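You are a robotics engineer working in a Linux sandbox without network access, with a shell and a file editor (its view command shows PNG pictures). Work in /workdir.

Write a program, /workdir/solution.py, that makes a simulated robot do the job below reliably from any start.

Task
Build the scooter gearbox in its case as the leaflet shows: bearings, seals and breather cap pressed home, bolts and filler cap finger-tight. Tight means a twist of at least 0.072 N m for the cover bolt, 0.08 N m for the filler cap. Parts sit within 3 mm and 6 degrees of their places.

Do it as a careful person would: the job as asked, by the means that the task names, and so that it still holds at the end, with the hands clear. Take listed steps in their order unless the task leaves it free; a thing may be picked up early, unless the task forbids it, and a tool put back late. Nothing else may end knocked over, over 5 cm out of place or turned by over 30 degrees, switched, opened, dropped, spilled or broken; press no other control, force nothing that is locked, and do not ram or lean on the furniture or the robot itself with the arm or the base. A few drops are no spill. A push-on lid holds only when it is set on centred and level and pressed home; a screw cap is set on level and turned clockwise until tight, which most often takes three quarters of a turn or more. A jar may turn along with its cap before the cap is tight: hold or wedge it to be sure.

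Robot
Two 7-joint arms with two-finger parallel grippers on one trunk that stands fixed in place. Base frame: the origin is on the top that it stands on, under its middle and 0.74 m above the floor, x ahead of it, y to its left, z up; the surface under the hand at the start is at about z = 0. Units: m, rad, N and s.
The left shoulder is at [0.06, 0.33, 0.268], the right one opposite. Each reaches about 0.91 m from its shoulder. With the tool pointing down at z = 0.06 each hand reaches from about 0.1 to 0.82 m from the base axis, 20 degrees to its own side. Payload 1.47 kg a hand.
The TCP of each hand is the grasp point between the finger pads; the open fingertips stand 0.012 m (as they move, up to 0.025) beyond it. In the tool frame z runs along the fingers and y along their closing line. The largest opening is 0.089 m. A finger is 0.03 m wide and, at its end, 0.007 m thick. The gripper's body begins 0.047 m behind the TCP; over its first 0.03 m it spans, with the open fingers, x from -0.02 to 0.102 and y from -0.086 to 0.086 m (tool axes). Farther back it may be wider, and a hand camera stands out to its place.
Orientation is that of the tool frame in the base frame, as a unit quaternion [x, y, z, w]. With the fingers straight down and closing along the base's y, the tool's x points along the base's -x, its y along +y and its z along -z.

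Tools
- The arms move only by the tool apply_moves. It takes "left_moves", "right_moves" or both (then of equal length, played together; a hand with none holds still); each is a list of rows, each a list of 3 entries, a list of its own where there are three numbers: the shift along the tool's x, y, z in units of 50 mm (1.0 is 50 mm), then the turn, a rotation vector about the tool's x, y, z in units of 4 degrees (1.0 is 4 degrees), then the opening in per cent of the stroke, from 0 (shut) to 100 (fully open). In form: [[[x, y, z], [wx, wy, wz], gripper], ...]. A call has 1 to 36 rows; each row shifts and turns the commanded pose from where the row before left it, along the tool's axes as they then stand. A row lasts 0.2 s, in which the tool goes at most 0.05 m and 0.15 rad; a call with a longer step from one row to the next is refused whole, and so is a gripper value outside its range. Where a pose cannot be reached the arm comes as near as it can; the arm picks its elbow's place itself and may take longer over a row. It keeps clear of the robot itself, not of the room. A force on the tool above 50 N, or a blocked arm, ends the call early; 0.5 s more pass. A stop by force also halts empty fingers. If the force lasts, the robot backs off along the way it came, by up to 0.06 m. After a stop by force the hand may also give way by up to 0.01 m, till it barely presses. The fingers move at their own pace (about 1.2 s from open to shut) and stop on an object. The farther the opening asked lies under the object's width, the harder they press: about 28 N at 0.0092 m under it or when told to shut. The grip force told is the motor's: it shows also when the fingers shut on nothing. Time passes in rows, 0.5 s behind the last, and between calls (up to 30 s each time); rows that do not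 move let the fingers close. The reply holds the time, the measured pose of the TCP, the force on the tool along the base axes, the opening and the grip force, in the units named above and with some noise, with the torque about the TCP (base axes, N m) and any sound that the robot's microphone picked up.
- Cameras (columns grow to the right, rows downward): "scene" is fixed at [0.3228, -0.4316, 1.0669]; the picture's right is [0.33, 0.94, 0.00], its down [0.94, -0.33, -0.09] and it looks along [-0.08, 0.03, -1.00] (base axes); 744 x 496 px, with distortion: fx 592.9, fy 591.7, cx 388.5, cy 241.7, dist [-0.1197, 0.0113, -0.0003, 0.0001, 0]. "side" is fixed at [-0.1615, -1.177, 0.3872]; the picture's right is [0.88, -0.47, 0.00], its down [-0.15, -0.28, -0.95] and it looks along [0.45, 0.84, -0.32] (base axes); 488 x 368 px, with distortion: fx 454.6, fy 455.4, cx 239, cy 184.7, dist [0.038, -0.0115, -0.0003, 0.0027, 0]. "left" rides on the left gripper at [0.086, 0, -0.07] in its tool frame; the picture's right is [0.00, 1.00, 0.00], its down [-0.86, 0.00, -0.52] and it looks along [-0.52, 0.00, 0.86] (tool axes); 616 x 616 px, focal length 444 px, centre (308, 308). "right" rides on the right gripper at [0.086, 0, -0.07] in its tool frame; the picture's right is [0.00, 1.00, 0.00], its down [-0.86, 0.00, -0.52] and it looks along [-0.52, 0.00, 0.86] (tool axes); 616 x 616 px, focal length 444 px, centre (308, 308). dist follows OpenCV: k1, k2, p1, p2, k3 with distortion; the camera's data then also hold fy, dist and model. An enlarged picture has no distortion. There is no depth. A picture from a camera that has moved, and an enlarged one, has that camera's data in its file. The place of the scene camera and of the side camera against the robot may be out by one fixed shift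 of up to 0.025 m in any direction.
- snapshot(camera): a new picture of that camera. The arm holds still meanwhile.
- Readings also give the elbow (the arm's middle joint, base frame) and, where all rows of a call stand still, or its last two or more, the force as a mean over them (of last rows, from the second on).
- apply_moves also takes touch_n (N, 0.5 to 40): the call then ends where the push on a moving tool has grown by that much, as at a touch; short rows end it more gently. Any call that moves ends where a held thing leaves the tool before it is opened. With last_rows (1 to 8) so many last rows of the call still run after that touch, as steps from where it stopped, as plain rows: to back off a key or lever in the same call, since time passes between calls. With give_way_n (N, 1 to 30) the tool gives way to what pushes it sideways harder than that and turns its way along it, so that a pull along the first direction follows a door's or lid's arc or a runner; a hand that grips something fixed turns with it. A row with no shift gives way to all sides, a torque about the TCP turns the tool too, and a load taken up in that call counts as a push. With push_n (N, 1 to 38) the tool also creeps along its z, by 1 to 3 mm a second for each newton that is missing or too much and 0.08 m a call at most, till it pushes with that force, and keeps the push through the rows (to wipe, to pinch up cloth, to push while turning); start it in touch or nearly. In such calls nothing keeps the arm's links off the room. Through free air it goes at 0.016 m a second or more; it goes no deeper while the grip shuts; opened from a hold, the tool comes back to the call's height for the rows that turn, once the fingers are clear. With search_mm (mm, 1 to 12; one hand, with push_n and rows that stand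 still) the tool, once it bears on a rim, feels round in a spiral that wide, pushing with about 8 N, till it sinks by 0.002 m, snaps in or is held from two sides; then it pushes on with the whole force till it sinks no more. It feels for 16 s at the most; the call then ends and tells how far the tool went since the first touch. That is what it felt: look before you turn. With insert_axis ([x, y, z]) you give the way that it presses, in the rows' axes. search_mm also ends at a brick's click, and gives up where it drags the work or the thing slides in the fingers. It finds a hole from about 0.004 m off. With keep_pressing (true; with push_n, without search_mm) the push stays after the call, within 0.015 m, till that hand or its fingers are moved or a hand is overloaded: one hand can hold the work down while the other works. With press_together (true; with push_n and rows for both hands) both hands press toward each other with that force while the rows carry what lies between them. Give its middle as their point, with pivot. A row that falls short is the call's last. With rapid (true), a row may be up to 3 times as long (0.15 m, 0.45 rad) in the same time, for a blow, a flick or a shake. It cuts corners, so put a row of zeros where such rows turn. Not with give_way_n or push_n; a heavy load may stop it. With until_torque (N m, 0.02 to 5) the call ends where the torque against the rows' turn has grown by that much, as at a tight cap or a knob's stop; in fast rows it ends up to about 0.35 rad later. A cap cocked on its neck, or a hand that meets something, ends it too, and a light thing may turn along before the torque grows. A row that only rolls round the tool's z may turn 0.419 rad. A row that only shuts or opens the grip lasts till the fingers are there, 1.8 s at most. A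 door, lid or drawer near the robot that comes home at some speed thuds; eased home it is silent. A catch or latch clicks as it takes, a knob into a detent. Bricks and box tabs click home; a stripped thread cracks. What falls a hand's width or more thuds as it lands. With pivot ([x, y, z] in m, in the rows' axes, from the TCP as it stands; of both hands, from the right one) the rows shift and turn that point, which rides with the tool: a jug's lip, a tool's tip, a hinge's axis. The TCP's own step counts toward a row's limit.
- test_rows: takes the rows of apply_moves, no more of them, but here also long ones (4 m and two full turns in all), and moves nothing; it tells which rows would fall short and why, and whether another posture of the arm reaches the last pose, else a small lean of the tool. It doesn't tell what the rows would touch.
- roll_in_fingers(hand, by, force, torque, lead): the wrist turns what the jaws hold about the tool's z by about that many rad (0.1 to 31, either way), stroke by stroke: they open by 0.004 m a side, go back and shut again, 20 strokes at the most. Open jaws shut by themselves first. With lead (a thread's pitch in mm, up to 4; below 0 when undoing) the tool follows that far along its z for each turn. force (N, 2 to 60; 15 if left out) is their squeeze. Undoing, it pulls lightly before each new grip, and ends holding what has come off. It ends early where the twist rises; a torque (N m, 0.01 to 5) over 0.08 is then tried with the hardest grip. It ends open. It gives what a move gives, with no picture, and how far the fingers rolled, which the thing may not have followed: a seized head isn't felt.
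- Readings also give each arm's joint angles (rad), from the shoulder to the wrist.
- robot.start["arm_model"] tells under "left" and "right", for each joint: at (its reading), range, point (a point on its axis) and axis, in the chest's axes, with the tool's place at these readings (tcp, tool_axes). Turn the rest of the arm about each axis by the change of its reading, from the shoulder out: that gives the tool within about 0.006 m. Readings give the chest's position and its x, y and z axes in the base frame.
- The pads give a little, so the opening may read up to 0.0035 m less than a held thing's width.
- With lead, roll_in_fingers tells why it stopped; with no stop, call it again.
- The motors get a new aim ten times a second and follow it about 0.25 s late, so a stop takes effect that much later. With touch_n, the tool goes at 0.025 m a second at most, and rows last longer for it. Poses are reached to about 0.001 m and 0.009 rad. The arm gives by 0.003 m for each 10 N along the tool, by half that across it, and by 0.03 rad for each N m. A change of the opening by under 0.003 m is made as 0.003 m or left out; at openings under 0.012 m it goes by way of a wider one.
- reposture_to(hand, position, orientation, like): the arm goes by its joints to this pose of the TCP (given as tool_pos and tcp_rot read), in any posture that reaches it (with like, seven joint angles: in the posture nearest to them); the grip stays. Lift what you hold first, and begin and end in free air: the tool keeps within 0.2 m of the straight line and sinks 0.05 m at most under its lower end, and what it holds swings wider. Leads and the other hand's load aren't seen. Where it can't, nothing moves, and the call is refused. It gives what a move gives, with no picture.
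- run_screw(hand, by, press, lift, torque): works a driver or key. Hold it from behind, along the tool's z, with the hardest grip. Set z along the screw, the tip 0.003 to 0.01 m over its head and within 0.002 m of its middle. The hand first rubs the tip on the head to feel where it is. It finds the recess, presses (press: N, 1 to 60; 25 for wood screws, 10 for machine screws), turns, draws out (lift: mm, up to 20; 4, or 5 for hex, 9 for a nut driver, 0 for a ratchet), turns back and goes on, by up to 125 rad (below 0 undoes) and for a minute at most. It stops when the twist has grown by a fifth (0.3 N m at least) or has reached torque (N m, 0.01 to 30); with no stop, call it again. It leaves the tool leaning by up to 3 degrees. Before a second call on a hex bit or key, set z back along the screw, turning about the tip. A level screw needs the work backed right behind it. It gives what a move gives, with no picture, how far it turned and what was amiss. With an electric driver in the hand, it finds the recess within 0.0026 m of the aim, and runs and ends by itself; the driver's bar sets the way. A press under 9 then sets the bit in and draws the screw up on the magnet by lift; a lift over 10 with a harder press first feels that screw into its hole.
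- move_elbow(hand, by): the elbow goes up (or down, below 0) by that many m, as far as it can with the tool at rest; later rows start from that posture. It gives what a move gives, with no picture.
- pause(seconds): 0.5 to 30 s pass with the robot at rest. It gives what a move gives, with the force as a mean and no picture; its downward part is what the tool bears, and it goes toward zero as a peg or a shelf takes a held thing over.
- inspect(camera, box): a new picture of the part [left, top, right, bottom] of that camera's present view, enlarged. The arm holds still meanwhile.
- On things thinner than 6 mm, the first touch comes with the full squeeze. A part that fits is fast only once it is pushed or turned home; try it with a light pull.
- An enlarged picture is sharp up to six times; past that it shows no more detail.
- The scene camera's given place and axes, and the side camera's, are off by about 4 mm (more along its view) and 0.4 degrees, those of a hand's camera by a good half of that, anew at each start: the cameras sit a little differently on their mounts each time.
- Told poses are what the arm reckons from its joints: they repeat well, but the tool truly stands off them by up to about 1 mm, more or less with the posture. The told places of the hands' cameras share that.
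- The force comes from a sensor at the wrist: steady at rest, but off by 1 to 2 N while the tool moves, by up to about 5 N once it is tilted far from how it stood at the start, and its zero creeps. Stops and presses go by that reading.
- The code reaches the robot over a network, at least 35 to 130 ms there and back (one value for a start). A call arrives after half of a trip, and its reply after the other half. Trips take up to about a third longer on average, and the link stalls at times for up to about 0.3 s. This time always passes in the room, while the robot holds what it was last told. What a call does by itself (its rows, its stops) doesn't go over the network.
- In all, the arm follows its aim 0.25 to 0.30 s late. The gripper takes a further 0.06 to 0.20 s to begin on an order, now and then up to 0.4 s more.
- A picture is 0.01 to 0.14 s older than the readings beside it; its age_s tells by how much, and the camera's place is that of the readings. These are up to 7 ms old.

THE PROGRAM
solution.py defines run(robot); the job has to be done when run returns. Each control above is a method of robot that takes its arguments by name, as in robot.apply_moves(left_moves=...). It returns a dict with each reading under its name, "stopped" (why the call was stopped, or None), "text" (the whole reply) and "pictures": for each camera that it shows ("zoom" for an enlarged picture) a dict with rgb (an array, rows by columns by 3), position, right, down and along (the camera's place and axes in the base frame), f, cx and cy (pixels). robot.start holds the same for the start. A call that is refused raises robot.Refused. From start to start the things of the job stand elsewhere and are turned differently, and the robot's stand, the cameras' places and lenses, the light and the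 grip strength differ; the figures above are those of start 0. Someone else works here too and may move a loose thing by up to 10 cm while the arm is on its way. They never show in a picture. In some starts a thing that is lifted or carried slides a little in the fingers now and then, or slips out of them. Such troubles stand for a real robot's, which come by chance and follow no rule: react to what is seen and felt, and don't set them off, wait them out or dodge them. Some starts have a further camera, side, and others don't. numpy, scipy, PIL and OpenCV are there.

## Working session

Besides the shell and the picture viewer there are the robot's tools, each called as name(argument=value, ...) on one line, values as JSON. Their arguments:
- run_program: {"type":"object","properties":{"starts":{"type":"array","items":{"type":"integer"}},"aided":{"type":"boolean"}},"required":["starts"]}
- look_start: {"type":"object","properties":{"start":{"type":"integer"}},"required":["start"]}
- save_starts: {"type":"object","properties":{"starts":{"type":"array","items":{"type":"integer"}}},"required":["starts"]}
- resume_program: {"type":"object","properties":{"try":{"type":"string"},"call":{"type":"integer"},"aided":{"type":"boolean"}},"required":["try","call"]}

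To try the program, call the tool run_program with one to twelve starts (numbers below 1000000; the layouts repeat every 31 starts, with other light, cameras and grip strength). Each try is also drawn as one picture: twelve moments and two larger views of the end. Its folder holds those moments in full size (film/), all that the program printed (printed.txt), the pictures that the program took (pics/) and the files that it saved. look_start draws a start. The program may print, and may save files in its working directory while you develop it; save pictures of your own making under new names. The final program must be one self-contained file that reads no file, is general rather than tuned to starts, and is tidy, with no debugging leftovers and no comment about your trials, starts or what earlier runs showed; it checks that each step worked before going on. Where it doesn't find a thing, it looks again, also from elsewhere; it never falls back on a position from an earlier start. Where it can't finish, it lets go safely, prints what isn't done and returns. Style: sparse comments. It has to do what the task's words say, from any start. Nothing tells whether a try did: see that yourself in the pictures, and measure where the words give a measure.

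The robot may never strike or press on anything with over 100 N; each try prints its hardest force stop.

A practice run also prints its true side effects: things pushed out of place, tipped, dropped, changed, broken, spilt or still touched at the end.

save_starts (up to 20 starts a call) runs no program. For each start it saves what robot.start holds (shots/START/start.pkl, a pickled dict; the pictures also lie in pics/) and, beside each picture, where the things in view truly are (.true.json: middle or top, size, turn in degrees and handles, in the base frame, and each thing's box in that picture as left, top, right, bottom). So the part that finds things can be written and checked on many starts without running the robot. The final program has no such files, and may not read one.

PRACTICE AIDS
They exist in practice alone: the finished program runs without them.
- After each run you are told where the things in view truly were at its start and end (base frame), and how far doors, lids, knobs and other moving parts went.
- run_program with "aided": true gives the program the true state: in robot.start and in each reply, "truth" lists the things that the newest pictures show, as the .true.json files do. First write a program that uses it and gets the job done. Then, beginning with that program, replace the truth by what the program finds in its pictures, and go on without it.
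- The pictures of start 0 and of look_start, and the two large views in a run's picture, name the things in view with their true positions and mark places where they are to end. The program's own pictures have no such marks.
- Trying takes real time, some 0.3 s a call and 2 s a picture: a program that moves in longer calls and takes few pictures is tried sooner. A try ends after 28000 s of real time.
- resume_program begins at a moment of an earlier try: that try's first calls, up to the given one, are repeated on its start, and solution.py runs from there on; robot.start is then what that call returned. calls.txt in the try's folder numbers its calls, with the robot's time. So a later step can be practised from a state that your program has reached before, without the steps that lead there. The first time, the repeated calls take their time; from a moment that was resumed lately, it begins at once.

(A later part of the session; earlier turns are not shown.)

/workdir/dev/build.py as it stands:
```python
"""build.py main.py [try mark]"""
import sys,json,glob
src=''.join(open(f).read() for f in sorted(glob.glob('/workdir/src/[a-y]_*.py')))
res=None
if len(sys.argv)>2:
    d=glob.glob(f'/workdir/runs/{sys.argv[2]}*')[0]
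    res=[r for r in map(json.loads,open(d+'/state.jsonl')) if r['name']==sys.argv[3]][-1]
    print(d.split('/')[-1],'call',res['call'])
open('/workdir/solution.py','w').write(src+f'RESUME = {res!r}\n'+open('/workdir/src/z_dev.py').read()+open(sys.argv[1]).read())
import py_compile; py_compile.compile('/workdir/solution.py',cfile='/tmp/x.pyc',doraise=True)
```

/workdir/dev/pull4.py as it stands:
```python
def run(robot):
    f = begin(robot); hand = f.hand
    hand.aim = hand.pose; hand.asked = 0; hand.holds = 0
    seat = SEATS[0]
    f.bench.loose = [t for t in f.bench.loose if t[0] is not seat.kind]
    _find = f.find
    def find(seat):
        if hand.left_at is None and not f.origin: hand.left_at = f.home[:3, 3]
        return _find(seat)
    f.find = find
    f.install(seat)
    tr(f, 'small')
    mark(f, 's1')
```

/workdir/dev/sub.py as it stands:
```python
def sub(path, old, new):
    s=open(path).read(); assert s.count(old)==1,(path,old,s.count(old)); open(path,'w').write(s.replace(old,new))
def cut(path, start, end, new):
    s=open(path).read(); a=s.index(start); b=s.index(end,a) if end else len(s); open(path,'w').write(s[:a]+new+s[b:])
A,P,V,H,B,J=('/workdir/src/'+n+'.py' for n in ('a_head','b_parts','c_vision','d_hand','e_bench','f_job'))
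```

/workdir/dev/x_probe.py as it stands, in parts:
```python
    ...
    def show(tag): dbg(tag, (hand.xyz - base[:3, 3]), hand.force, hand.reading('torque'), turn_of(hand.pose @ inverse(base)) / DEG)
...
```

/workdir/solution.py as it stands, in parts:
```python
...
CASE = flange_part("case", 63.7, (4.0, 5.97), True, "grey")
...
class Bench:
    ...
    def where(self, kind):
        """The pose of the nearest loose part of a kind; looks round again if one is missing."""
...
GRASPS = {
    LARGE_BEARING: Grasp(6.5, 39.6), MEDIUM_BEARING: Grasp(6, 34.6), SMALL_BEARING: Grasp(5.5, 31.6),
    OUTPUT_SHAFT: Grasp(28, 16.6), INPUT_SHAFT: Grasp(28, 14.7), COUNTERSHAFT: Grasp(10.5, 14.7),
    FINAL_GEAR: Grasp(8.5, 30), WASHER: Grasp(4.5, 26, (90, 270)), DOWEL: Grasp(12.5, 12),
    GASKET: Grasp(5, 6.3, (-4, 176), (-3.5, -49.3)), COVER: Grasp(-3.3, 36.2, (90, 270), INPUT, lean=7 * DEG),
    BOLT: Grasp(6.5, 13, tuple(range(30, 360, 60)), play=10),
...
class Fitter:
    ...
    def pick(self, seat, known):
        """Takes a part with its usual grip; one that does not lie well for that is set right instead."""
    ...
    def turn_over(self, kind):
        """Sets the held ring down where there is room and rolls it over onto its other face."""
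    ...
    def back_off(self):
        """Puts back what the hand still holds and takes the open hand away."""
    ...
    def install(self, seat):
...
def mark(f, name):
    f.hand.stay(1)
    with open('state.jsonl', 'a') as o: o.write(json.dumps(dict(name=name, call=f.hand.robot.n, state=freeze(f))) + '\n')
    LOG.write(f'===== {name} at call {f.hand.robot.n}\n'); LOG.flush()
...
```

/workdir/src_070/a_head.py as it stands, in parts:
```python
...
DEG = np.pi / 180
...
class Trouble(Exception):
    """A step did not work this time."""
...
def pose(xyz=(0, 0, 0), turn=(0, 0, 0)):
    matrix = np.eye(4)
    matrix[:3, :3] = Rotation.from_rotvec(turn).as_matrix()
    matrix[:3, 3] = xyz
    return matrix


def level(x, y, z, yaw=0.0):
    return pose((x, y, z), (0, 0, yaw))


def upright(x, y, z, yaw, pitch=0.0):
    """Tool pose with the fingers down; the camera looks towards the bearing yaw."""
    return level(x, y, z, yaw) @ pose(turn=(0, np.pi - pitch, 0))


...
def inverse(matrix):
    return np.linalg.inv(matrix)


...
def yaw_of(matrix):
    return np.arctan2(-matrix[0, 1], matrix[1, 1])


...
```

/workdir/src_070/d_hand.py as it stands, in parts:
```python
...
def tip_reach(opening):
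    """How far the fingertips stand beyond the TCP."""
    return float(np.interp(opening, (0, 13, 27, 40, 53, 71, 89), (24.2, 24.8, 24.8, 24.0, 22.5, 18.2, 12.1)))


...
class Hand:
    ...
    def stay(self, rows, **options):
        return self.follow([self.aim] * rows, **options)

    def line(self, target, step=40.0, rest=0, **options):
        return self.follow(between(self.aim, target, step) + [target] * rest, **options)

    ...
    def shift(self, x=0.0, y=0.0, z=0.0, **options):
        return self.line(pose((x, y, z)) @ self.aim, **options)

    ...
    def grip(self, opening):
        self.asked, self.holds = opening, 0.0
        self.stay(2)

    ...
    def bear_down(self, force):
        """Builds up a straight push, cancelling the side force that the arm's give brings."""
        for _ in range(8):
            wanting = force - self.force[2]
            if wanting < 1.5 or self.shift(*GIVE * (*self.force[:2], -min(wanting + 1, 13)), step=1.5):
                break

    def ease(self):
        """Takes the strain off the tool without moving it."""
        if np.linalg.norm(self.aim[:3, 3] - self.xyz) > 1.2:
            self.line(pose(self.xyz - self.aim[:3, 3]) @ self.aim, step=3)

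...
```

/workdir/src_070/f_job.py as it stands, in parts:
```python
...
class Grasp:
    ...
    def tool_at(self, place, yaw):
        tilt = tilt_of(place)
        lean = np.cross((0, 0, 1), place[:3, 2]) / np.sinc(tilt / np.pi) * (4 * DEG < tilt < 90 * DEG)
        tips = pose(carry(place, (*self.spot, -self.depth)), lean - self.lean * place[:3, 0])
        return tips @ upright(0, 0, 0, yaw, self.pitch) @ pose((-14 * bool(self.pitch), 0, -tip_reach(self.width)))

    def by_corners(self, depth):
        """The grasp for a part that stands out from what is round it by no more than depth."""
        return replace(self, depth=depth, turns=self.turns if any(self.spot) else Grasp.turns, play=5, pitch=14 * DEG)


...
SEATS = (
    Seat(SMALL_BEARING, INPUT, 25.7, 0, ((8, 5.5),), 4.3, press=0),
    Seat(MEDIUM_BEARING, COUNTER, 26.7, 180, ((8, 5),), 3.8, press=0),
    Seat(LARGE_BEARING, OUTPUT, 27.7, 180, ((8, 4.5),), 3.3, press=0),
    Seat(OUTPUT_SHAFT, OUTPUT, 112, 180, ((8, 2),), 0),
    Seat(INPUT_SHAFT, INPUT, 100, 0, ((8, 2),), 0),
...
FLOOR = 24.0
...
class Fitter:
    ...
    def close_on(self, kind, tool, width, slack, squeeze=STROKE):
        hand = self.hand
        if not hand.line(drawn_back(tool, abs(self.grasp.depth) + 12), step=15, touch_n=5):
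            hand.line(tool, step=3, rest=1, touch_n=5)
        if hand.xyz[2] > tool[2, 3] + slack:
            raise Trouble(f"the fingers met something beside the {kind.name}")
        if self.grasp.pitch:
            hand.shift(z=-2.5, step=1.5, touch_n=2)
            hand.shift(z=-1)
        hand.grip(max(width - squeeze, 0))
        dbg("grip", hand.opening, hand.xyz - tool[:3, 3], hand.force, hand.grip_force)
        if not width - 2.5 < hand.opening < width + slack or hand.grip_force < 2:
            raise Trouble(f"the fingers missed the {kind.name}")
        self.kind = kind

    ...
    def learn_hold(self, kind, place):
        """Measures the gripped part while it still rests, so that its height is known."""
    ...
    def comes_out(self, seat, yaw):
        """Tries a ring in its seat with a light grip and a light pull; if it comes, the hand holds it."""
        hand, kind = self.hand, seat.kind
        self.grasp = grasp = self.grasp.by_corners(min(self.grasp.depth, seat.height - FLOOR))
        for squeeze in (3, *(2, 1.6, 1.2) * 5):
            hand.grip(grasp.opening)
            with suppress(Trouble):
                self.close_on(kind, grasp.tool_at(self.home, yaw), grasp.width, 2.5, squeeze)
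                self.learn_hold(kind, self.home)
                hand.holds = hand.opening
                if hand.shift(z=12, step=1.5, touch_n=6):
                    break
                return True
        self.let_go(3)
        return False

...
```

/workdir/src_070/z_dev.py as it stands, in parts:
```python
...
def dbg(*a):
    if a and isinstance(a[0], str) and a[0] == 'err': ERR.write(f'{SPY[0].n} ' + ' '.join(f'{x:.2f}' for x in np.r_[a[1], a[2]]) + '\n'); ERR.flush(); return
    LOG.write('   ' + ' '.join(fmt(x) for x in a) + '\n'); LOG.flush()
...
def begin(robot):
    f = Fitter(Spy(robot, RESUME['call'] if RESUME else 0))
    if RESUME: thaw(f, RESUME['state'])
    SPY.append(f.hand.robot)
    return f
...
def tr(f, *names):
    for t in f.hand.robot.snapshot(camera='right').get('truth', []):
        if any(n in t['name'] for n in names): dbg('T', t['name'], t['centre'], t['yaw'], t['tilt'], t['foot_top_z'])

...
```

```bash
cd /workdir; grep RESULT runs/072_start816/log.txt | cut -c10-200 | tr -s ' '
```

```text
 0 0 31 False [-0.4 -0.3 5.81] 31.00 0.00 [-0.4 -0.2 5.81]
 0 0 30.30 False [ 0. -0.3 0.11] 30.20 6.10 [ 0.2 -0.4 0.51] | 31.30 0.20 | 31.30 0.10
 0 0 29.80 False [ 0. -0.3 0.01] 31.00 7.50 [-0.3 -0.4 0.41] | 31.00 0.10 | 31.00 0.10
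 0 0 29.30 False [-0.1 0. 0.21] 31.00 17.20 [-0.4 -0.2 0.61] | 28.80 0.00 | 28.80 0.00
 0 0 28.50 False [0. 0.1 0.21] 28.80 0.00 [ 2.6 -0.1 2.61]
 0 0 27 False [ 0.2 -0.4 3.61] 27.40 0.10 [ 1.6 -0.4 3.51]
 -5 -14 31 True [ -0.07 -11.81 13.68] 31.00 0.20 [ 0.43 -12.11 12.58]
 -5 -14 30.30 True [ 0.13 -12.01 7.48] 29.90 0.10 [ 0.13 -12.01 7.48]
 -5 -14 29.80 True [ -0.17 -11.21 0.18] 28.10 0.80 [ -0.07 -11.31 0.68]
 -5 -14 29.30 True [ -0.17 -11.11 -0.22] 29.50 1.00 [ 0.03 -11.21 0.18]
 -5 -14 28.50 True [ -0.27 -11.51 -0.32] 29.20 0.60 [ 0.03 -11.31 0.38]
 -5 -14 27 True [ -0.07 -11.91 -0.22] 21.20 0.00 [ 0.93 -11.81 1.88]
 -10 -14 31 True [-0.07 -9.83 10.25] 32.00 0.00 [-0.07 -9.83 10.15]
 -10 -14 30.30 True [ 0.13 -10.43 4.25] 29.90 0.10 [ 0.13 -10.43 4.15]
 -10 -14 29.80 True [ 0.03 -9.73 -0.55] 28.80 2.40 [ 0.43 -10.13 -0.05] | 31.00 0.10 | 31.00 0.10
 -10 -14 29.30 True [ -0.07 -10.03 -0.25] 28.80 0.00 [ 0.33 -10.13 0.05]
 -10 -14 28.50 True [-0.37 -9.63 -0.15] 28.80 0.50 [-0.07 -9.83 0.25]
 -10 -14 27 True [-0.17 -9.83 -0.05] 26.60 0.00 [ 0.53 -9.53 1.35]
 -14 -10 31 True [-0.19 -4.28 12.22] 31.30 0.00 [ 0.21 -4.38 11.62]
 -14 -10 30.30 True [-0.29 -4.78 11.12] 30.20 0.10 [-0.49 -4.58 11.02]
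 -14 -10 29.80 True [-0.29 -4.58 3.22] 29.50 0.00 [-0.29 -4.68 3.22]
 -14 -10 29.30 True [-0.19 -4.38 0.92] 29.20 0.80 [ 0.31 -4.98 1.12]
 -14 -10 28.50 True [-0.19 -5.08 1.42] 28.80 0.00 [ 0.01 -4.08 1.52]
 -14 -10 27 True [-0.19 -4.78 3.72] 27.40 0.10 [-0.19 -4.78 3.52]
 -14 -14 31 True [-0.08 -9.06 14.15] 31.70 0.00 [-0.78 -8.26 13.95]
 -14 -14 30.30 True [-0.18 -9.16 8.25] 30.20 0.10 [-0.18 -9.16 8.15]
 -14 -14 29.80 True [-0.08 -9.16 2.55] 29.50 0.00 [-0.18 -9.16 2.55]
 -14 -14 29.30 True [-0.18 -9.16 0.45] 28.80 0.00 [ 0.52 -9.26 0.65]
 -14 -14 28.50 True [-0.28 -8.96 0.95] 28.40 0.00 [-0.08 -8.96 0.75]
 -14 -14 27 True [-0.08 -9.06 3.05] 27.40 0.10 [-0.08 -8.96 2.15]
 -14 -17 31 True [ -0.07 -12.27 14.02] 31.00 0.10 [ -0.37 -12.07 13.02]
 -14 -17 30.30 True [ 0.03 -12.17 7.72] 29.90 0.10 [ 0.03 -12.17 7.72]
 -14 -17 29.80 True [ -0.07 -12.57 3.52] 29.50 0.10 [ -0.07 -12.47 3.42]
 -14 -17 29.30 True [ -0.27 -12.47 -0.38] 28.80 0.00 [ -0.57 -12.57 0.02]
 -14 -17 28.50 True [ -0.17 -12.57 -0.38] 28.40 0.10 [ 0.13 -12.57 0.02]
 -14 -17 27 True [ -0.27 -12.07 -0.38] 26.60 0.10 [ -0.27 -12.57 0.12]
 -20 -12 31 True [-0.29 -5.3 11.08] 32.00 0.10 [-0.39 -4.7 10.08]
 -20 -12 30.30 True [-0.29 -4.9 6.38] 31.00 0.10 [-0.19 -4.9 5.98]
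 -20 -12 29.80 True [-0.19 -5. 0.98] 29.20 0.00 [-0.29 -5. 1.38]
 -20 -12 29.30 True [-0.19 -5.3 2.38] 28.80 0.00 [ 0.21 -5. 1.38]
 -20 -12 28.50 True [-0.39 -5.3 3.98] 28.40 0.00 [-0.19 -4.9 2.68]
 -20 -12 27 True [-0.29 -4.9 4.38] 27.40 0.00 [-0.49 -4.8 4.28]
 -20 -15 31 True [ 0.12 -7.32 14.95] 31.70 0.10 [-0.48 -6.42 13.85]
 -20 -15 30.30 True [-0.28 -7.62 16.05] 31.00 0.10 [-0.28 -7.52 15.05]
 -20 -15 29.80 True [-0.18 -7.62 16.95] 29.90 0.10 [-0.68 -6.42 16.85]
 -20 -15 29.30 True [-0.28 -7.62 19.35] 29.50 0.20 [-0.08 -7.02 17.65]
 -20 -15 28.50 True [-0.18 -7.52 19.85] 28.80 0.00 [-0.18 -7.82 18.85]
 -20 -15 27 True [-0.18 -7.92 21.15] 26.60 0.10 [-0.18 -7.92 21.15]
 -25 -14 31 True [ 0.01 -3.74 28.79] 30.20 0.10 [-0.49 -2.64 27.69]
 -25 -14 30.30 True [-0.19 -3.84 23.59] 30.20 0.20 [-0.49 -3.64 23.29]
 -25 -14 29.80 True [-0.09 -4.04 22.99] 29.90 0.00 [-0.09 -2.64 23.09]
 -25 -14 29.30 True [-0.19 -3.64 25.09] 29.50 0.10 [-0.19 -3.74 23.79]
 -25 -14 28.50 True [-0.09 -4.04 23.59] 28.10 0.10 [-0.79 -3.24 22.39]
 -25 -14 27 True [-0.39 -4.04 24.99] 26.60 0.00 [-0.69 -3.24 23.99]
 -30 -14 31 True [-0. -0.88 27.29] 31.00 0.10 [-0. -0.88 26.29]
 -30 -14 30.30 True [-0.1 -0.98 26.89] 30.20 0.00 [-0. -0.98 25.49]
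 -30 -14 29.80 True [-0. -1.38 26.69] 30.20 0.10 [-0.6 -0.28 25.39]
 -30 -14 29.30 True [-0.1 -0.48 27.09] 29.20 0.00 [-0.2 -0.58 26.19]
 -30 -14 28.50 True [-0.1 -0.68 27.09] 28.10 0.00 [-0.2 -0.08 25.69]
 -30 -14 27 True [-0. -0.38 26.89] 26.60 0.00 [-0.1 -0.48 25.79]
 -36 -14 31 True [-0.21 1.07 25.46] 30.20 0.00 [ 0.09 1.87 24.06]
 -36 -14 30.30 True [-0.21 1.47 25.56] 31.00 0.00 [ 0.19 1.67 24.06]
 -36 -14 29.80 True [-0.31 1.27 24.86] 30.20 0.10 [-0.21 1.37 23.76]
 -36 -14 29.30 True [-0.11 0.87 24.36] 29.50 0.10 [-0.41 0.97 23.46]
 -36 -14 28.50 True [-0.01 0.67 24.36] 28.40 0.10 [-0.11 0.77 23.26]
 -36 -14 27 True [-0.11 0.97 24.76] 27.40 0.10 [-0.21 1.07 23.56]
 5 14 31 False [-0.13 0.41 0.18] 32.00 1.70 [-0.63 0.41 0.48]
 5 14 30.30 False [-0.13 -0.29 -0.02] 31.00 1.10 [-0.23 -0.09 0.38]
 5 14 29.80 False [-0.53 -0.39 0.28] 30.20 1.70 [-0.33 -0.39 0.58]
 5 14 29.30 False [ 0.07 -0.19 0.38] 29.50 0.10 [0.17 0.31 1.68]
 5 14 28.50 False [ 0.07 -0.09 -0.02] 28.80 0.00 [ 0.47 -0.09 1.78]
 5 14 27 False [0.17 0.11 0.08] 26.60 0.10 [0.77 0.01 2.28]
 14 10 31 False [-0.21 -0.42 1.42] 31.00 1.00 [ 0.49 -0.42 1.52]
 14 10 30.30 False [ 0.19 -0.72 1.52] 31.00 0.60 [ 0.29 -0.32 1.52]
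 14 10 29.80 False [ 0.29 -0.62 1.32] 29.50 0.20 [ 0.29 -0.32 1.52]
 14 10 29.30 False [-0.01 -0.72 1.72] 29.50 0.40 [-0.01 -0.32 1.62]
 14 10 28.50 False [-0.01 -0.52 1.72] 29.20 2.10 [-0.01 -0.42 1.82] | 28.10 0.00 | 28.10 0.00
 14 10 27 False [0.09 0.08 1.52] 26.30 0.00 [1.29 0.48 3.02]
 14 14 31 False [-0.02 0.36 0.25] 30.20 3.70 [-0.32 0.56 0.65] | 29.90 2.90 | 29.90 3.20
 14 14 30.30 False [-0.02 0.56 0.35] 29.90 1.20 [0.08 0.66 0.75]
 14 14 29.80 False [-0.02 0.46 0.25] 29.90 8.80 [0.08 0.56 0.75] | 29.50 0.10 | 29.50 0.00
 14 14 29.30 False [-0.12 0.46 0.35] 30.20 2.90 [-0.42 0.76 0.65] | 29.50 0.20 | 29.50 0.10
 14 14 28.50 False [-0.22 0.96 0.35] 28.40 0.00 [-0.12 1.16 2.45]
 14 14 27 False [0.08 1.26 0.35] 22.30 0.00 [-0.32 1.76 2.75]
```

```bash
cd /workdir && cat > dev/pull6.py <<'EOF'
def run(robot):
    f = begin(robot); hand = f.hand
    hand.aim = hand.pose; hand.asked = 0; hand.holds = 0
    seat = SEATS[0]; home = level(240.0, -373.0, 26)
    yaw = yaw_of(hand.pose)
    for pitch, side, load in product((4, 9, 14), (14, 16, 18), (3, 12)):
        tool = upright(*home[:2, 3], FLOOR, yaw, pitch * DEG) @ pose((-side, 0, -tip_reach(32)))
        hand.grip(36)
        s = hand.line(pose((0, 0, 8)) @ tool, step=15, rest=1)
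        out = []
        for rep in range(4):
            hand.grip(35)
            hand.line(pose((0, 0, -3)) @ tool, step=1.5, touch_n=2)
            hand.bear_down(load)
            for n in range(8):
                hand.grip(30.8 - 0.15 * n)
                if hand.grip_force > 1.5: break
                hand.grip(35)
            else:
                hand.shift(z=8); out.append('none'); continue
            a = f'{n} {hand.opening:.1f}/{hand.grip_force:.1f}'
            hand.ease(); hand.shift(z=6, step=1.5); hand.stay(3)
            out.append(a + (f' HELD {hand.grip_force:.1f}' if hand.grip_force > 0.6 else '') + ' |')
        dbg('RESULT', pitch, side, load, *out)
        hand.grip(36)
        hand.shift(z=6)
EOF
python dev/build.py dev/pull6.py 066_start816 s0
```

```text
066_start816 call 52
```

resume_program(try="061_start816", call=128)

```text
start 816: the program ran to its end; ended at 1363 s after 901 calls; force stops 1, the hardest at 50 N; side effects: none; picture: runs/073_start816/film.png
truly, at the start (base frame, m): input shaft middle [0.432, -0.319, 0.047], turned -90.0 degrees; countershaft middle [0.432, -0.404, 0.032], turned -90.0 degrees; output shaft middle [0.432, -0.489, 0.052], turned -90.0 degrees; final gear middle [0.249, -0.618, 0.011], turned -102.0 degrees; thrust washer middle [0.355, -0.595, 0.015], turned -118.0 degrees; hollow dowel middle [0.151, -0.611, 0.009], turned -85.0 degrees; hollow dowel middle [0.189, -0.729, 0.009], turned -82.0 degrees; case gasket middle [0.39, -0.154, 0.013], turned -93.0 degrees; gearbox cover middle [0.211, -0.196, 0.009], turned -79.0 degrees; small ball bearing middle [0.065, -0.482, 0.005], turned -94.0 degrees; medium ball bearing middle [0.093, -0.587, 0.006], turned -112.0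 degrees; large ball bearing middle [0.016, -0.626, 0.006], turned -94.0 degrees; cover bolt middle [0.417, -0.64, 0.018], turned -76.0 degrees; cover bolt middle [0.426, -0.675, 0.018], turned -76.0 degrees; cover bolt middle [0.435, -0.71, 0.018], turned -76.0 degrees; cover bolt middle [0.444, -0.745, 0.018], turned -76.0 degrees
truly, at the end (base frame, m): input shaft middle [0.432, -0.319, 0.047], turned -90.0 degrees; countershaft middle [0.432, -0.404, 0.032], turned -90.0 degrees; output shaft middle [0.432, -0.489, 0.052], turned -90.0 degrees; final gear middle [0.249, -0.618, 0.011], turned -102.0 degrees; thrust washer middle [0.355, -0.595, 0.015], turned -118.0 degrees; hollow dowel middle [0.151, -0.611, 0.009], turned -85.0 degrees; hollow dowel middle [0.189, -0.729, 0.009], turned -82.0 degrees; case gasket middle [0.39, -0.154, 0.013], turned -93.0 degrees; gearbox cover middle [0.211, -0.196, 0.009], turned -79.0 degrees; small ball bearing middle [0.24, -0.373, 0.021], turned 56.0 degrees; medium ball bearing middle [0.093, -0.587, 0.006], turned -112.0 degrees; large ball bearing middle [0.016, -0.626, 0.006], turned -94.0 degrees; cover bolt middle [0.417, -0.64, 0.018], turned -76.0 degrees; cover bolt middle [0.426, -0.675, 0.018], turned -76.0 degrees; cover bolt middle [0.435, -0.71, 0.018], turned -76.0 degrees; cover bolt middle [0.444, -0.745, 0.018], turned -76.0 degrees
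```

```bash
cd /workdir; grep RESULT runs/073_start816/log.txt | cut -c10-200 | tr -s ' '
```

```text
 4 14 3 none 1 30.2/4.2 | 0 29.9/4.9 | none
 4 14 12 0 33.5/7.4 | none 0 30.2/4.6 | 0 28.8/8.5 |
 4 16 3 0 29.9/3.1 | none none 0 28.4/7.4 |
 4 16 12 0 30.2/4.5 | 0 30.2/5.6 | 0 30.2/4.1 | 0 30.2/2.4 |
 4 18 3 none none 0 29.5/4.7 | 0 29.9/4.1 |
 4 18 12 0 30.2/4.0 | none 0 31.3/4.2 | 0 30.2/9.5 |
 9 14 3 none 0 31.7/1.6 | 1 29.9/4.4 | none
 9 14 12 0 30.2/5.3 HELD 3.5 | 0 29.9/4.5 | 0 30.2/9.0 | 0 23.8/3.2 |
 9 16 3 0 31.0/1.8 | none 1 29.9/5.2 | none
 9 16 12 0 30.2/5.0 HELD 3.5 | 0 30.2/6.4 HELD 5.3 | 0 30.2/7.4 | 0 29.9/4.0 HELD 3.9 |
 9 18 3 0 29.9/3.0 | none none 0 29.5/2.6 |
 9 18 12 none 0 29.5/4.5 | 0 30.2/5.3 | 0 30.2/4.4 |
 14 14 3 none 0 29.9/3.7 | 0 29.9/4.2 | 0 29.9/2.8 |
 14 14 12 0 30.2/6.0 | 0 30.2/3.6 | 0 30.2/5.7 | 0 30.2/5.2 |
 14 16 3 none none none none
 14 16 12 0 30.2/4.6 HELD 2.8 | 7 30.2/2.1 | 0 31.3/4.0 | 0 30.2/6.8 |
 14 18 3 0 29.9/4.7 | none 0 29.9/4.3 | 0 29.5/3.6 |
 14 18 12 0 29.5/6.5 | none none 0 27.4/3.3 |
```

```bash
cd /workdir && grep -n "STOP" runs/073_start816/log.txt | grep -v touch | cut -c1-250 | head -5; grep -B32 -m1 "RESULT 9 16 12" runs/073_start816/log.txt | sed 's/w=\[[^]]*\]//; s/yaw.*F=/F=/; s/T=\[[^]]*\]//' | tr -s ' ' | cut -c1-150
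```

```text
69:120 apply_ r2 d=[-1.   0.4 -4.8] w=[0. 0. 0.] g=30.8 -> t=308 p=[ 240.  -386.7   49.9] yaw=-89.9 tilt=[-0.1 -4. ] F=[-0.5  0.   1.3] T=[ 0.12 -0.04  0.02] o=30.2/0 STOP stopped in row 2 (right hand): the held thing left the tool; the commanded pos
102:153 apply_ r2 d=[0. 0. 0.] w=[0. 0. 0.] g=30.8 -> t=351 p=[ 239.2 -385.    51.4] yaw=-89.9 tilt=[ 0.1 -4. ] F=[-1.7 -0.5  4.1] T=[0.08 0.   0.02] o=28.8/8 STOP stopped in row 2 (right hand): the held thing left the tool; the commanded pose is now
227:275 apply_ r2 d=[0. 0. 0.] w=[0. 0. 0.] g=30.8 -> t=502 p=[ 239.8 -388.7   50.4] yaw=-90.2 tilt=[-0.1 -3.8] F=[0.1 0.2 0.1] T=[-0.04  0.    0.01] o=31.0/0 STOP stopped in row 2 (right hand): the force on the tool passed its limit at 50 N (the rea
275:322 apply_ r2 d=[0. 0. 0.] w=[0. 0. 0.] g=30.8 -> t=562 p=[ 240.1 -388.1   49.8] yaw=-90.2 tilt=[-0.2 -3.4] F=[-0.6  0.   0.5] T=[ 0.01 -0.07  0.01] o=31.0/0 STOP stopped in row 2 (right hand): the held thing left the tool; the commanded pose is 
302:349 apply_ r2 d=[0. 0. 0.] w=[0. 0. 0.] g=30.8 -> t=599 p=[ 239.3 -388.5   49.8] yaw=-90.0 tilt=[ 0.1 -3.3] F=[-1.4  0.1  1.4] T=[-0.01 -0.12  0.03] o=30.2/10 STOP stopped in row 2 (right hand): the held thing left the tool; the commanded pose is
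 RESULT 9 16 3 0 31.0/1.8 | none 1 29.9/5.2 | none
505 apply_ r2 d=[0. 0. 0.] g=36.0 -> t=795 p=[ 239.3 -385.2 58.7] F=[-0.4 0.1 -0.7] o=35.3/0 || stops so far: 1, the hardest at 50 N
506 apply_ r1 d=[-0.9 0. -5.9] g=36.0 -> t=796 p=[ 239.1 -385.3 65.2] F=[-0.6 -0.5 -0.5] o=35.3/0 || stops so far: 1, the hardest at 50 N
507 apply_ r2 d=[0. 0. 0.] g=36.0 -> t=797 p=[ 239. -385.3 65.1] F=[-0.3 -0.4 -0.3] o=35.3/0 || stops so far: 1, the hardest at 50 N
508 apply_ r2 d=[1. 0.2 6.3] g=36.0 -> t=798 p=[ 239.3 -385.3 58.7] F=[ 0. -0.5 -0.6] o=35.3/0 || stops so far: 1, the hardest at 50 N
509 apply_ r2 d=[0. 0. 0.] g=35.0 -> t=799 p=[ 239.3 -385.2 58.8] F=[-0.1 -0.1 -0.4] o=35.3/0 || stops so far: 1, the hardest at 50 N
510 apply_ r8 d=[ 1.7 0. 10.9] g=35.0 touch_n=2 -> t=801 p=[ 239.8 -385. 51. ] F=[-0.1 -0.1 0.2] o=35.3/0 STOP stopped in row 8 (right hand): touch ||
511 apply_ r3 d=[ 0.6 -0. 3.8] g=35.0 -> t=802 p=[ 239.9 -385. 50.8] F=[-1.5 -1.9 12. ] o=35.6/2 || stops so far: 1, the hardest at 50 N
512 apply_ r2 d=[0. 0. 0.] g=30.8 -> t=803 p=[ 240. -384.7 51.1] F=[-1.6 -1.4 13.4] o=30.2/5 || stops so far: 1, the hardest at 50 N
513 apply_ r2 d=[-0.3 -0. -3.9] g=30.8 -> t=804 p=[ 239.8 -384.6 51.2] F=[-0.3 -0.3 0.7] o=29.9/3 || stops so far: 1, the hardest at 50 N
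514 apply_ r5 d=[-0.9 0. -5.9] g=30.8 -> t=806 p=[ 239.7 -385.3 56.5] F=[-0.2 0. -0.8] o=29.9/4 || stops so far: 1, the hardest at 50 N
515 apply_ r3 d=[0. 0. 0.] g=30.8 -> t=807 p=[ 239.6 -385.3 56.4] F=[-0.3 0.1 -0.7] o=29.9/4 || stops so far: 1, the hardest at 50 N
516 apply_ r2 d=[0. 0. 0.] g=35.0 -> t=808 p=[ 239.6 -385.3 56.4] F=[-0.3 0.1 -0.4] o=34.9/0 || stops so far: 1, the hardest at 50 N
517 apply_ r7 d=[1.2 0. 9.3] g=35.0 touch_n=2 -> t=810 p=[ 240. -385.1 50.5] F=[-0.1 -0.8 0.4] o=34.9/0 STOP stopped in row 7 (right hand): touch || s
518 apply_ r3 d=[ 0.5 -0. 3.8] g=35.0 -> t=812 p=[ 240.2 -385.2 50.4] F=[-1.1 -2.5 12.3] o=35.3/1 || stops so far: 1, the hardest at 50 N
519 apply_ r2 d=[0. 0. 0.] g=30.8 -> t=813 p=[ 240. -384.9 50.7] F=[-1.7 -1.6 12.6] o=30.2/6 || stops so far: 1, the hardest at 50 N
520 apply_ r2 d=[-0.5 -0. -3.9] g=30.8 -> t=814 p=[ 239.9 -384.8 50.8] F=[-0.1 -0.7 -0.4] o=29.9/5 || stops so far: 1, the hardest at 50 N
521 apply_ r5 d=[-0.9 0. -5.9] g=30.8 -> t=816 p=[ 239.6 -385.1 56.6] F=[-0.2 -0.5 -0.9] o=29.9/5 || stops so far: 1, the hardest at 50 N
522 apply_ r3 d=[0. 0. 0.] g=30.8 -> t=817 p=[ 239.5 -385.2 56.5] F=[-0.1 -0.3 -0.9] o=29.9/5 || stops so far: 1, the hardest at 50 N
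523 apply_ r2 d=[0. 0. 0.] g=35.0 -> t=818 p=[ 239.5 -385.2 56.5] F=[-0.2 -0.2 -0.4] o=34.6/0 || stops so far: 1, the hardest at 50 N
524 apply_ r7 d=[1.3 0. 8.9] g=35.0 touch_n=2 -> t=820 p=[ 240. -385.1 50.8] F=[-0.1 -0.4 0.4] o=34.6/0 STOP stopped in row 7 (right hand): touch || s
525 apply_ r3 d=[ 0.5 -0. 3.7] g=35.0 -> t=821 p=[ 240.2 -385.1 50.7] F=[-0.9 -2.1 12.3] o=34.9/2 || stops so far: 1, the hardest at 50 N
526 apply_ r2 d=[0. 0. 0.] g=30.8 -> t=823 p=[ 239.9 -384.8 51. ] F=[-2.2 0.9 13.2] o=30.2/7 || stops so far: 1, the hardest at 50 N
527 apply_ r2 d=[-0.4 -0.1 -4. ] g=30.8 -> t=824 p=[ 239.6 -384.6 51.5] F=[-0.4 -0.1 2.2] o=29.5/5 || stops so far: 1, the hardest at 50 N
528 apply_ r5 d=[-0.9 0. -5.9] g=30.8 -> t=825 p=[ 240.1 -385.6 55.5] F=[-0.2 -0.4 0.2] o=31.0/0 STOP stopped in row 5 (right hand): the held thing le
529 apply_ r3 d=[0. 0. 0.] g=30.8 -> t=826 p=[ 240.1 -385.6 55.5] F=[-0.2 -0.4 -0.1] o=31.0/0 || stops so far: 1, the hardest at 50 N
530 apply_ r2 d=[0. 0. 0.] g=35.0 -> t=827 p=[ 240.1 -385.6 55.4] F=[-0.1 -0.4 0. ] o=34.9/0 || stops so far: 1, the hardest at 50 N
531 apply_ r6 d=[1.1 0.1 7.7] g=35.0 touch_n=2 -> t=829 p=[ 240.4 -385.4 50.8] F=[-0.4 -0.2 0. ] o=34.9/0 STOP stopped in row 6 (right hand): touch ||
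532 apply_ r3 d=[ 0.6 -0.1 3.9] g=35.0 -> t=830 p=[ 240.4 -385.5 50.7] F=[-0.5 -0.3 11.5] o=35.3/1 || stops so far: 1, the hardest at 50 N
533 apply_ r2 d=[0. 0. 0.] g=30.8 -> t=832 p=[ 240. -385.1 51.1] F=[-0.9 -0.2 0.9] o=29.9/4 STOP stopped in row 2 (right hand): the held thing left th
534 apply_ r5 d=[-0.9 0. -5.9] g=30.8 -> t=833 p=[ 239.8 -385.2 56.5] F=[ 0. -0.4 -0.6] o=29.9/3 || stops so far: 1, the hardest at 50 N
535 apply_ r3 d=[0. 0. 0.] g=30.8 -> t=834 p=[ 239.7 -385.2 56.4] F=[ 0. -0.4 -0.5] o=29.9/4 || stops so far: 1, the hardest at 50 N
 RESULT 9 16 12 0 30.2/5.0 HELD 3.5 | 0 30.2/6.4 HELD 5.3 | 0 30.2/7.4 | 0 29.9/4.0 HELD 3.9 |
```

```bash
cd /workdir && cat > dev/pull7.py <<'EOF'
def run(robot):
    f = begin(robot); hand = f.hand
    hand.aim = hand.pose; hand.asked = 0; hand.holds = 0
    seat = SEATS[0]; home = level(240.0, -373.0, 26)
    yaw = yaw_of(hand.pose)
    for pitch, side, load in product((9, 11.5), (15, 16), (12, 24)):
        tool = upright(*home[:2, 3], FLOOR, yaw, pitch * DEG) @ pose((-side, 0, -tip_reach(32)))
        hand.grip(36)
        s = hand.line(pose((0, 0, 8)) @ tool, step=15, rest=1)
        out = []
        for asked in (31.3, 31.3, 30.7, 30.7, 30, 30, 29):
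            hand.grip(35)
            hand.line(pose((0, 0, -3)) @ tool, step=1.5, touch_n=2)
            hand.bear_down(load)
            hand.grip(asked)
            hand.ease()
            a = f'{hand.opening:.1f}/{hand.grip_force:.1f}'
            hand.shift(z=6, step=1.5)
            if hand.grip_force > 0.6:
                a += ' HELD'; hand.shift(z=6, step=1.5); hand.stay(15)
                a += f' {hand.grip_force:.1f}'
                hand.shift(z=-9, step=1.5, touch_n=2)
            out.append(a + ' |')
        dbg('RESULT', pitch, side, load, *out)
EOF
python dev/build.py dev/pull7.py 066_start816 s0
```

```text
066_start816 call 52
```

resume_program(try="061_start816", call=128)

```text
start 816: the program ran to its end; ended at 845 s after 413 calls; force stops 4, the hardest at 50 N; side effects: none; picture: runs/074_start816/film.png
truly, at the start (base frame, m): input shaft middle [0.432, -0.319, 0.047], turned -90.0 degrees; countershaft middle [0.432, -0.404, 0.032], turned -90.0 degrees; output shaft middle [0.432, -0.489, 0.052], turned -90.0 degrees; final gear middle [0.249, -0.618, 0.011], turned -102.0 degrees; thrust washer middle [0.355, -0.595, 0.015], turned -118.0 degrees; hollow dowel middle [0.151, -0.611, 0.009], turned -85.0 degrees; hollow dowel middle [0.189, -0.729, 0.009], turned -82.0 degrees; case gasket middle [0.39, -0.154, 0.013], turned -93.0 degrees; gearbox cover middle [0.211, -0.196, 0.009], turned -79.0 degrees; small ball bearing middle [0.065, -0.482, 0.005], turned -94.0 degrees; medium ball bearing middle [0.093, -0.587, 0.006], turned -112.0 degrees; large ball bearing middle [0.016, -0.626, 0.006], turned -94.0 degrees; cover bolt middle [0.417, -0.64, 0.018], turned -76.0 degrees; cover bolt middle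 [0.426, -0.675, 0.018], turned -76.0 degrees; cover bolt middle [0.435, -0.71, 0.018], turned -76.0 degrees; cover bolt middle [0.444, -0.745, 0.018], turned -76.0 degrees
truly, at the end (base frame, m):
```

```bash
cd /workdir; grep RESULT runs/074_start816/log.txt | cut -c10-200 | tr -s ' '
```

```text
 9 15 12 30.2/2.0 HELD 2.6 | 30.2/3.8 HELD 3.4 | 29.2/4.3 | 30.2/3.4 HELD 0.1 | 31.7/15.5 HELD 14.9 | 36.7/1.0 | 30.2/0.0 |
 9 15 24 31.7/2.2 | 31.7/1.0 | 28.8/5.1 | 31.7/1.5 | 27.4/0.1 | 31.7/15.2 | 30.2/3.6 |
 9 16 12 31.0/11.0 | 31.7/6.3 | 31.7/1.5 | 31.7/0.7 | 31.3/1.7 | 29.9/0.0 | 31.3/16.0 |
 9 16 24 31.3/6.8 | 31.7/0.8 | 31.7/1.7 | 38.2/1.8 | 38.2/1.3 | 34.6/1.2 | 29.5/12.8 HELD 0.1 |
 11.50 15 12 31.7/2.0 | 31.3/0.9 | 31.7/0.8 | 31.3/1.5 | 29.5/0.1 | 29.5/0.0 | 31.3/5.4 |
 11.50 15 24 32.4/2.3 | 32.0/0.9 | 31.7/0.5 | 30.2/0.0 | 28.4/1.3 | 29.5/0.2 | 35.6/1.0 |
 11.50 16 12 31.0/0.1 | 29.2/0.0 | 30.2/0.2 | 31.0/0.4 | 28.8/0.9 | 28.8/2.3 | 29.2/0.1 |
 11.50 16 24 31.3/0.4 | 28.8/0.2 | 31.0/1.4 | 31.3/0.1 | 30.2/0.1 | 29.9/0.0 | 28.8/0.1 |
```

```bash
cd /workdir && python - <<'EOF'
exec(open('/workdir/dev/sub.py').read())
sub(J,"pose((-14 * bool(self.pitch), 0,","pose((-15 * bool(self.pitch), 0,")
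sub(J,"play=5, pitch=14 * DEG)","play=5, pitch=10 * DEG)")
sub(J,"""            hand.shift(z=-1)
        hand.grip(max(width - squeeze, 0))
""","""            hand.bear_down(11)
        hand.grip(max(width - squeeze, 0))
        if self.grasp.pitch:
            hand.ease()
""")
sub(J,"or hand.grip_force < 2:\n            raise Trouble(f\"the fingers missed","or hand.grip_force < 1.2:\n            raise Trouble(f\"the fingers missed")
sub(J,"""        for squeeze in (3, *(2, 1.6, 1.2) * 5):""","""        for squeeze in (3, *(0.3, 0.6, 0.9) * 8):""")
sub(J,"""                self.learn_hold(kind, self.home)
                hand.holds = hand.opening
""","""                self.held, self.seen, hand.holds = inverse(hand.pose) @ self.home, None, hand.opening
""")
sub('/workdir/dev/pull4.py',"    tr(f, 'small')\n","    tr(f, 'small'); del f.find\n")
EOF
python dev/build.py dev/pull4.py 066_start816 s0
cat > dev/show.sh <<'EOF'
# show.sh RUN : the dbg lines with call numbers
awk '/^[0-9]/{n=$1} /^   /{print n $0} /STOP/ && !/touch/{print substr($0,1,4) " ..." substr($0,index($0,"STOP"),110)} /heard/{print n " " substr($0,index($0,"heard"),40)}' runs/$1*/log.txt | tr -s ' ' | cut -c1-${W:-170}
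EOF
```

```text
066_start816 call 52
```

resume_program(try="061_start816", call=128, aided=true)

```text
start 816: the program ran to its end; ended at 431 s after 146 calls; force stops 0; side effects: none; picture: runs/075_start816/film.png
truly, at the start (base frame, m): input shaft middle [0.432, -0.319, 0.047], turned -90.0 degrees; countershaft middle [0.432, -0.404, 0.032], turned -90.0 degrees; output shaft middle [0.432, -0.489, 0.052], turned -90.0 degrees; final gear middle [0.249, -0.618, 0.011], turned -102.0 degrees; thrust washer middle [0.355, -0.595, 0.015], turned -118.0 degrees; hollow dowel middle [0.151, -0.611, 0.009], turned -85.0 degrees; hollow dowel middle [0.189, -0.729, 0.009], turned -82.0 degrees; case gasket middle [0.39, -0.154, 0.013], turned -93.0 degrees; gearbox cover middle [0.211, -0.196, 0.009], turned -79.0 degrees; small ball bearing middle [0.065, -0.482, 0.005], turned -94.0 degrees; medium ball bearing middle [0.093, -0.587, 0.006], turned -112.0 degrees; large ball bearing middle [0.016, -0.626, 0.006], turned -94.0 degrees; cover bolt middle [0.417, -0.64, 0.018], turned -76.0 degrees; cover bolt middle [0.426, -0.675, 0.018], turned -76.0 degrees; cover bolt middle [0.435, -0.71, 0.018], turned -76.0 degrees; cover bolt middle [0.444, -0.745, 0.018], turned -76.0 degrees
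truly, at the end (base frame, m): input shaft middle [0.432, -0.319, 0.047], turned -90.0 degrees; countershaft middle [0.432, -0.404, 0.032], turned -90.0 degrees; output shaft middle [0.432, -0.489, 0.052], turned -90.0 degrees; final gear middle [0.249, -0.618, 0.011], turned -102.0 degrees; thrust washer middle [0.355, -0.595, 0.015], turned -118.0 degrees; hollow dowel middle [0.151, -0.611, 0.009], turned -85.0 degrees; hollow dowel middle [0.189, -0.729, 0.009], turned -82.0 degrees; case gasket middle [0.39, -0.154, 0.013], turned -93.0 degrees; gearbox cover middle [0.211, -0.196, 0.009], turned -79.0 degrees; small ball bearing middle [0.24, -0.373, 0.021], turned -50.0 degrees; medium ball bearing middle [0.093, -0.587, 0.006], turned -112.0 degrees; large ball bearing middle [0.016, -0.626, 0.006], turned -94.0 degrees; cover bolt middle [0.417, -0.64, 0.018], turned -76.0 degrees; cover bolt middle [0.426, -0.675, 0.018], turned -76.0 degrees; cover bolt middle [0.435, -0.71, 0.018], turned -76.0 degrees; cover bolt middle [0.444, -0.745, 0.018], turned -76.0 degrees
the small bearing did not hold and has been turned over; starting over
```

```bash
cd /workdir; bash dev/show.sh 075
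```

```text
55 locate [-0.16 -0.48 0.17] 0.02 0.65
56 revisit [0.16 0.04 0.06] [0.04 0. ] 0.99 1.00
56 found [ 239.97 -372.98 20.9 ] 0.04
60 touch 0.36
61 press 0.36 [-1.9 3. 14.3] False
62 press 0.36 [-4.6 2.4 29.5] False
63 press 0.36 [-6.6 4. 37.9] False
72 a ...STOP stopped in row 2 (right hand): the held thing left the tool; the commanded pose is now the measured one
73 grip 28.80 [-2.94 1.34 1.91] [-0.2 -1.5 5.7] 0.40
81 grip 29.90 [-0.04 -0.26 0.31] [-0.9 2.1 1. ] 6.40
90 grip 30.20 [-0.04 0.04 0.41] [ 0. -0.5 0.7] 2.80
91 turn over [ 110. -700. 10.] 200.00 19.43
92 carry [78. 78. 78. 78. 78. 78. 78. 78. 78. 78. 78. 78. 78. 78. 78.] 1.00
94 lined [ 0.15 0.19 -0.49]
110 fed -0.69 [ 0.4 -0.4 0.9]
115 look small bearing [-0.04 -0.54 0. ] 0.00 0.00 1.00
118 rolling 31.30 [-0.98 0.24 -0.41] [-0.1 -0.2 0.7]
120 rolled 31.30 [-0.67 -0.29 1.07] [-0.1 -0.5 0.5]
124 rolling 32.00 [-0.71 -0.37 -0.52] [-0.4 -0.2 0.6]
126 rolled 32.00 [-0.7 -0.52 0.76] [-0.1 -0.7 0.4]
127 TROUBLE the small bearing did not hold and has been turned over
136 sighting [ 114.29 -699.14 9. ] 1.11/2 0.86/22 0.85/23
137 sighting [ 32. -626.29 9. ] 0.45/89 0.39/91 0.37/89
138 sighting [ 127.14 -701.71 9. ] 1.11/2 1.11/2 1.11/2
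139 sighting [ 100.57 -700. 9. ] 1.10/2 0.86/23 0.85/23
140 sighting [ 121.14 -687.14 9. ] 1.10/2 1.10/2 1.10/2
143 second [ 114.39 -699.22 6.94] 1.09 1.53
147 sighting [ 114.39 -699.22 9. ] 1.12/3 0.87/21 0.86/23
150 second [ 114.82 -699.7 5.35] 1.07 2.80
150 found [ 114.82 -699.7 5. ] 0.00
150 usual 15 0.00
158 look small bearing [-0.1 0.57 0. ] 0.00 0.00 0.92
161 grip 32.00 [ 0.18 -0.37 0.18] [ 0. -0.3 0.5] 27.90
162 ref [ 0.04 -0.4 19.2 ] [ 0.04 -0.03 19.2 ] [ 0.06 -0.03 19.17] [-0.19 -0.02] 0.99
163 carry [31. 31. 31. 31. 36. 36. 78. 78. 78. 78. 78. 78. 78. 78. 78.] -6.77
165 hold [ 0.04 -0.03 19.2 ] [-0. 0. -0.01] 0.01 [-0.22 -0.04] 0.89
166 locate [-0.46 -0.64 0.31] 0.01 0.63
168 hold [ 0.03 -0.02 19.19] [-0. -0. 0.01] -0.01 [-0.2 -0. ] 0.98
169 locate [-0.38 -0.66 0.16] 0.01 0.54
170 lined [ 0.08 -0.44 1.02]
172 lined [-0.62 0.46 0.12]
174 lined [ 0.23 -0.4 0.92]
176 lined [-0.82 0.16 1.02]
184 fed 4.52 [ 0.2 -0.1 0.1]
188 touch 1.82
189 press 1.72 [-2.5 -0.3 13.8] False
191 heard: snap
191 press 0.42 [-4.8 -1.4 27.8] True
195 sight small bearing [0.15 0.17 0.04] [ 0. -0.08] 0.98
196 T small ball bearing [0.24, -0.373, 0.021] -50.00 0 [0.016, 0.026]
```

```bash
cd /workdir && python - <<'EOF'
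exec(open('/workdir/dev/sub.py').read())
sub(J,"""        for squeeze in (3, *(0.3, 0.6, 0.9) * 8):""","""        for squeeze in (0.3, 0.6, 0.9) * 8 if grasp.depth < 2 else (3, 1.5, 0.6) * 3:""")
EOF
cat > dev/inv.py <<'EOF'
def run(robot):
    f = begin(robot); hand = f.hand
    for n in WHICH:
        seat = SEATS[n]; dbg('#####', n)
        f.home = f.bench.case @ level(*seat.spot, seat.height - CASE.top)
        f.origin, f.missed, hand.left_at, f.grasp = None, [], None, GRASPS[seat.kind]
        f.pick(seat, f.bench.where(seat.kind)); f.turn_over(seat.kind); f.back_off()
        at = [hand.left_at]; _find = f.find
        def find(seat):
            if at: hand.left_at = at.pop()
            return _find(seat)
        f.find = find
        f.install(seat); del f.find
        tr(f, 'ball')
        mark(f, f's{n+1}')
EOF
python dev/build.py dev/inv.py 053_start769 s1; echo "WHICH = (1, 2)" >> solution.py
```

```text
053_start769 call 89
```

resume_program(try="053_start769", call=89, aided=true)

```text
start 769: the program ran to its end; ended at 654 s after 366 calls; force stops 0; side effects: none; picture: runs/076_start769/film.png
truly, at the start (base frame, m): input shaft middle [0.418, -0.358, 0.047], turned -103.0 degrees; countershaft middle [0.399, -0.441, 0.032], turned -103.0 degrees; output shaft middle [0.38, -0.524, 0.052], turned -103.0 degrees; final gear middle [0.26, -0.63, 0.011], turned -67.0 degrees; thrust washer middle [0.366, -0.603, 0.015], turned -95.0 degrees; hollow dowel middle [0.116, -0.607, 0.009], turned -106.0 degrees; hollow dowel middle [0.153, -0.75, 0.009], turned -120.0 degrees; case gasket middle [0.385, -0.145, 0.013], turned -90.0 degrees; gearbox cover middle [0.207, -0.137, 0.009], turned -101.0 degrees; small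 ball bearing middle [0.074, -0.546, 0.005], turned -74.0 degrees; medium ball bearing middle [0.115, -0.662, 0.006], turned -114.0 degrees; large ball bearing middle [0.043, -0.636, 0.006], turned -80.0 degrees; cover bolt middle [0.404, -0.657, 0.018], turned -87.0 degrees; cover bolt middle [0.406, -0.693, 0.018], turned -87.0 degrees; cover bolt middle [0.408, -0.729, 0.018], turned -87.0 degrees; cover bolt middle [0.409, -0.765, 0.018], turned -87.0 degrees
truly, at the end (base frame, m): input shaft middle [0.418, -0.358, 0.047], turned -103.0 degrees; countershaft middle [0.399, -0.441, 0.032], turned -103.0 degrees; output shaft middle [0.38, -0.524, 0.052], turned -103.0 degrees; final gear middle [0.26, -0.63, 0.011], turned -67.0 degrees; thrust washer middle [0.366, -0.603, 0.015], turned -95.0 degrees; hollow dowel middle [0.116, -0.607, 0.009], turned -106.0 degrees; hollow dowel middle [0.153, -0.75, 0.009], turned -120.0 degrees; case gasket middle [0.385, -0.145, 0.013], turned -90.0 degrees; gearbox cover middle [0.207, -0.137, 0.009], turned -101.0 degrees; small ball bearing middle [0.24, -0.373, 0.021], turned -4.0 degrees; medium ball bearing middle [0.24, -0.423, 0.022], turned -128.0 degrees; large ball bearing middle [0.24, -0.477, 0.022], turned -20.0 degrees; cover bolt middle [0.404, -0.657, 0.018], turned -87.0 degrees; cover bolt middle [0.406, -0.693, 0.018], turned -87.0 degrees; cover bolt middle [0.408, -0.729, 0.018], turned -87.0 degrees; cover bolt middle [0.409, -0.765, 0.018], turned -87.0 degrees
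The medium bearing is down in its seat, but was not heard to snap in.
the large bearing did not hold and has been turned over; starting over
```

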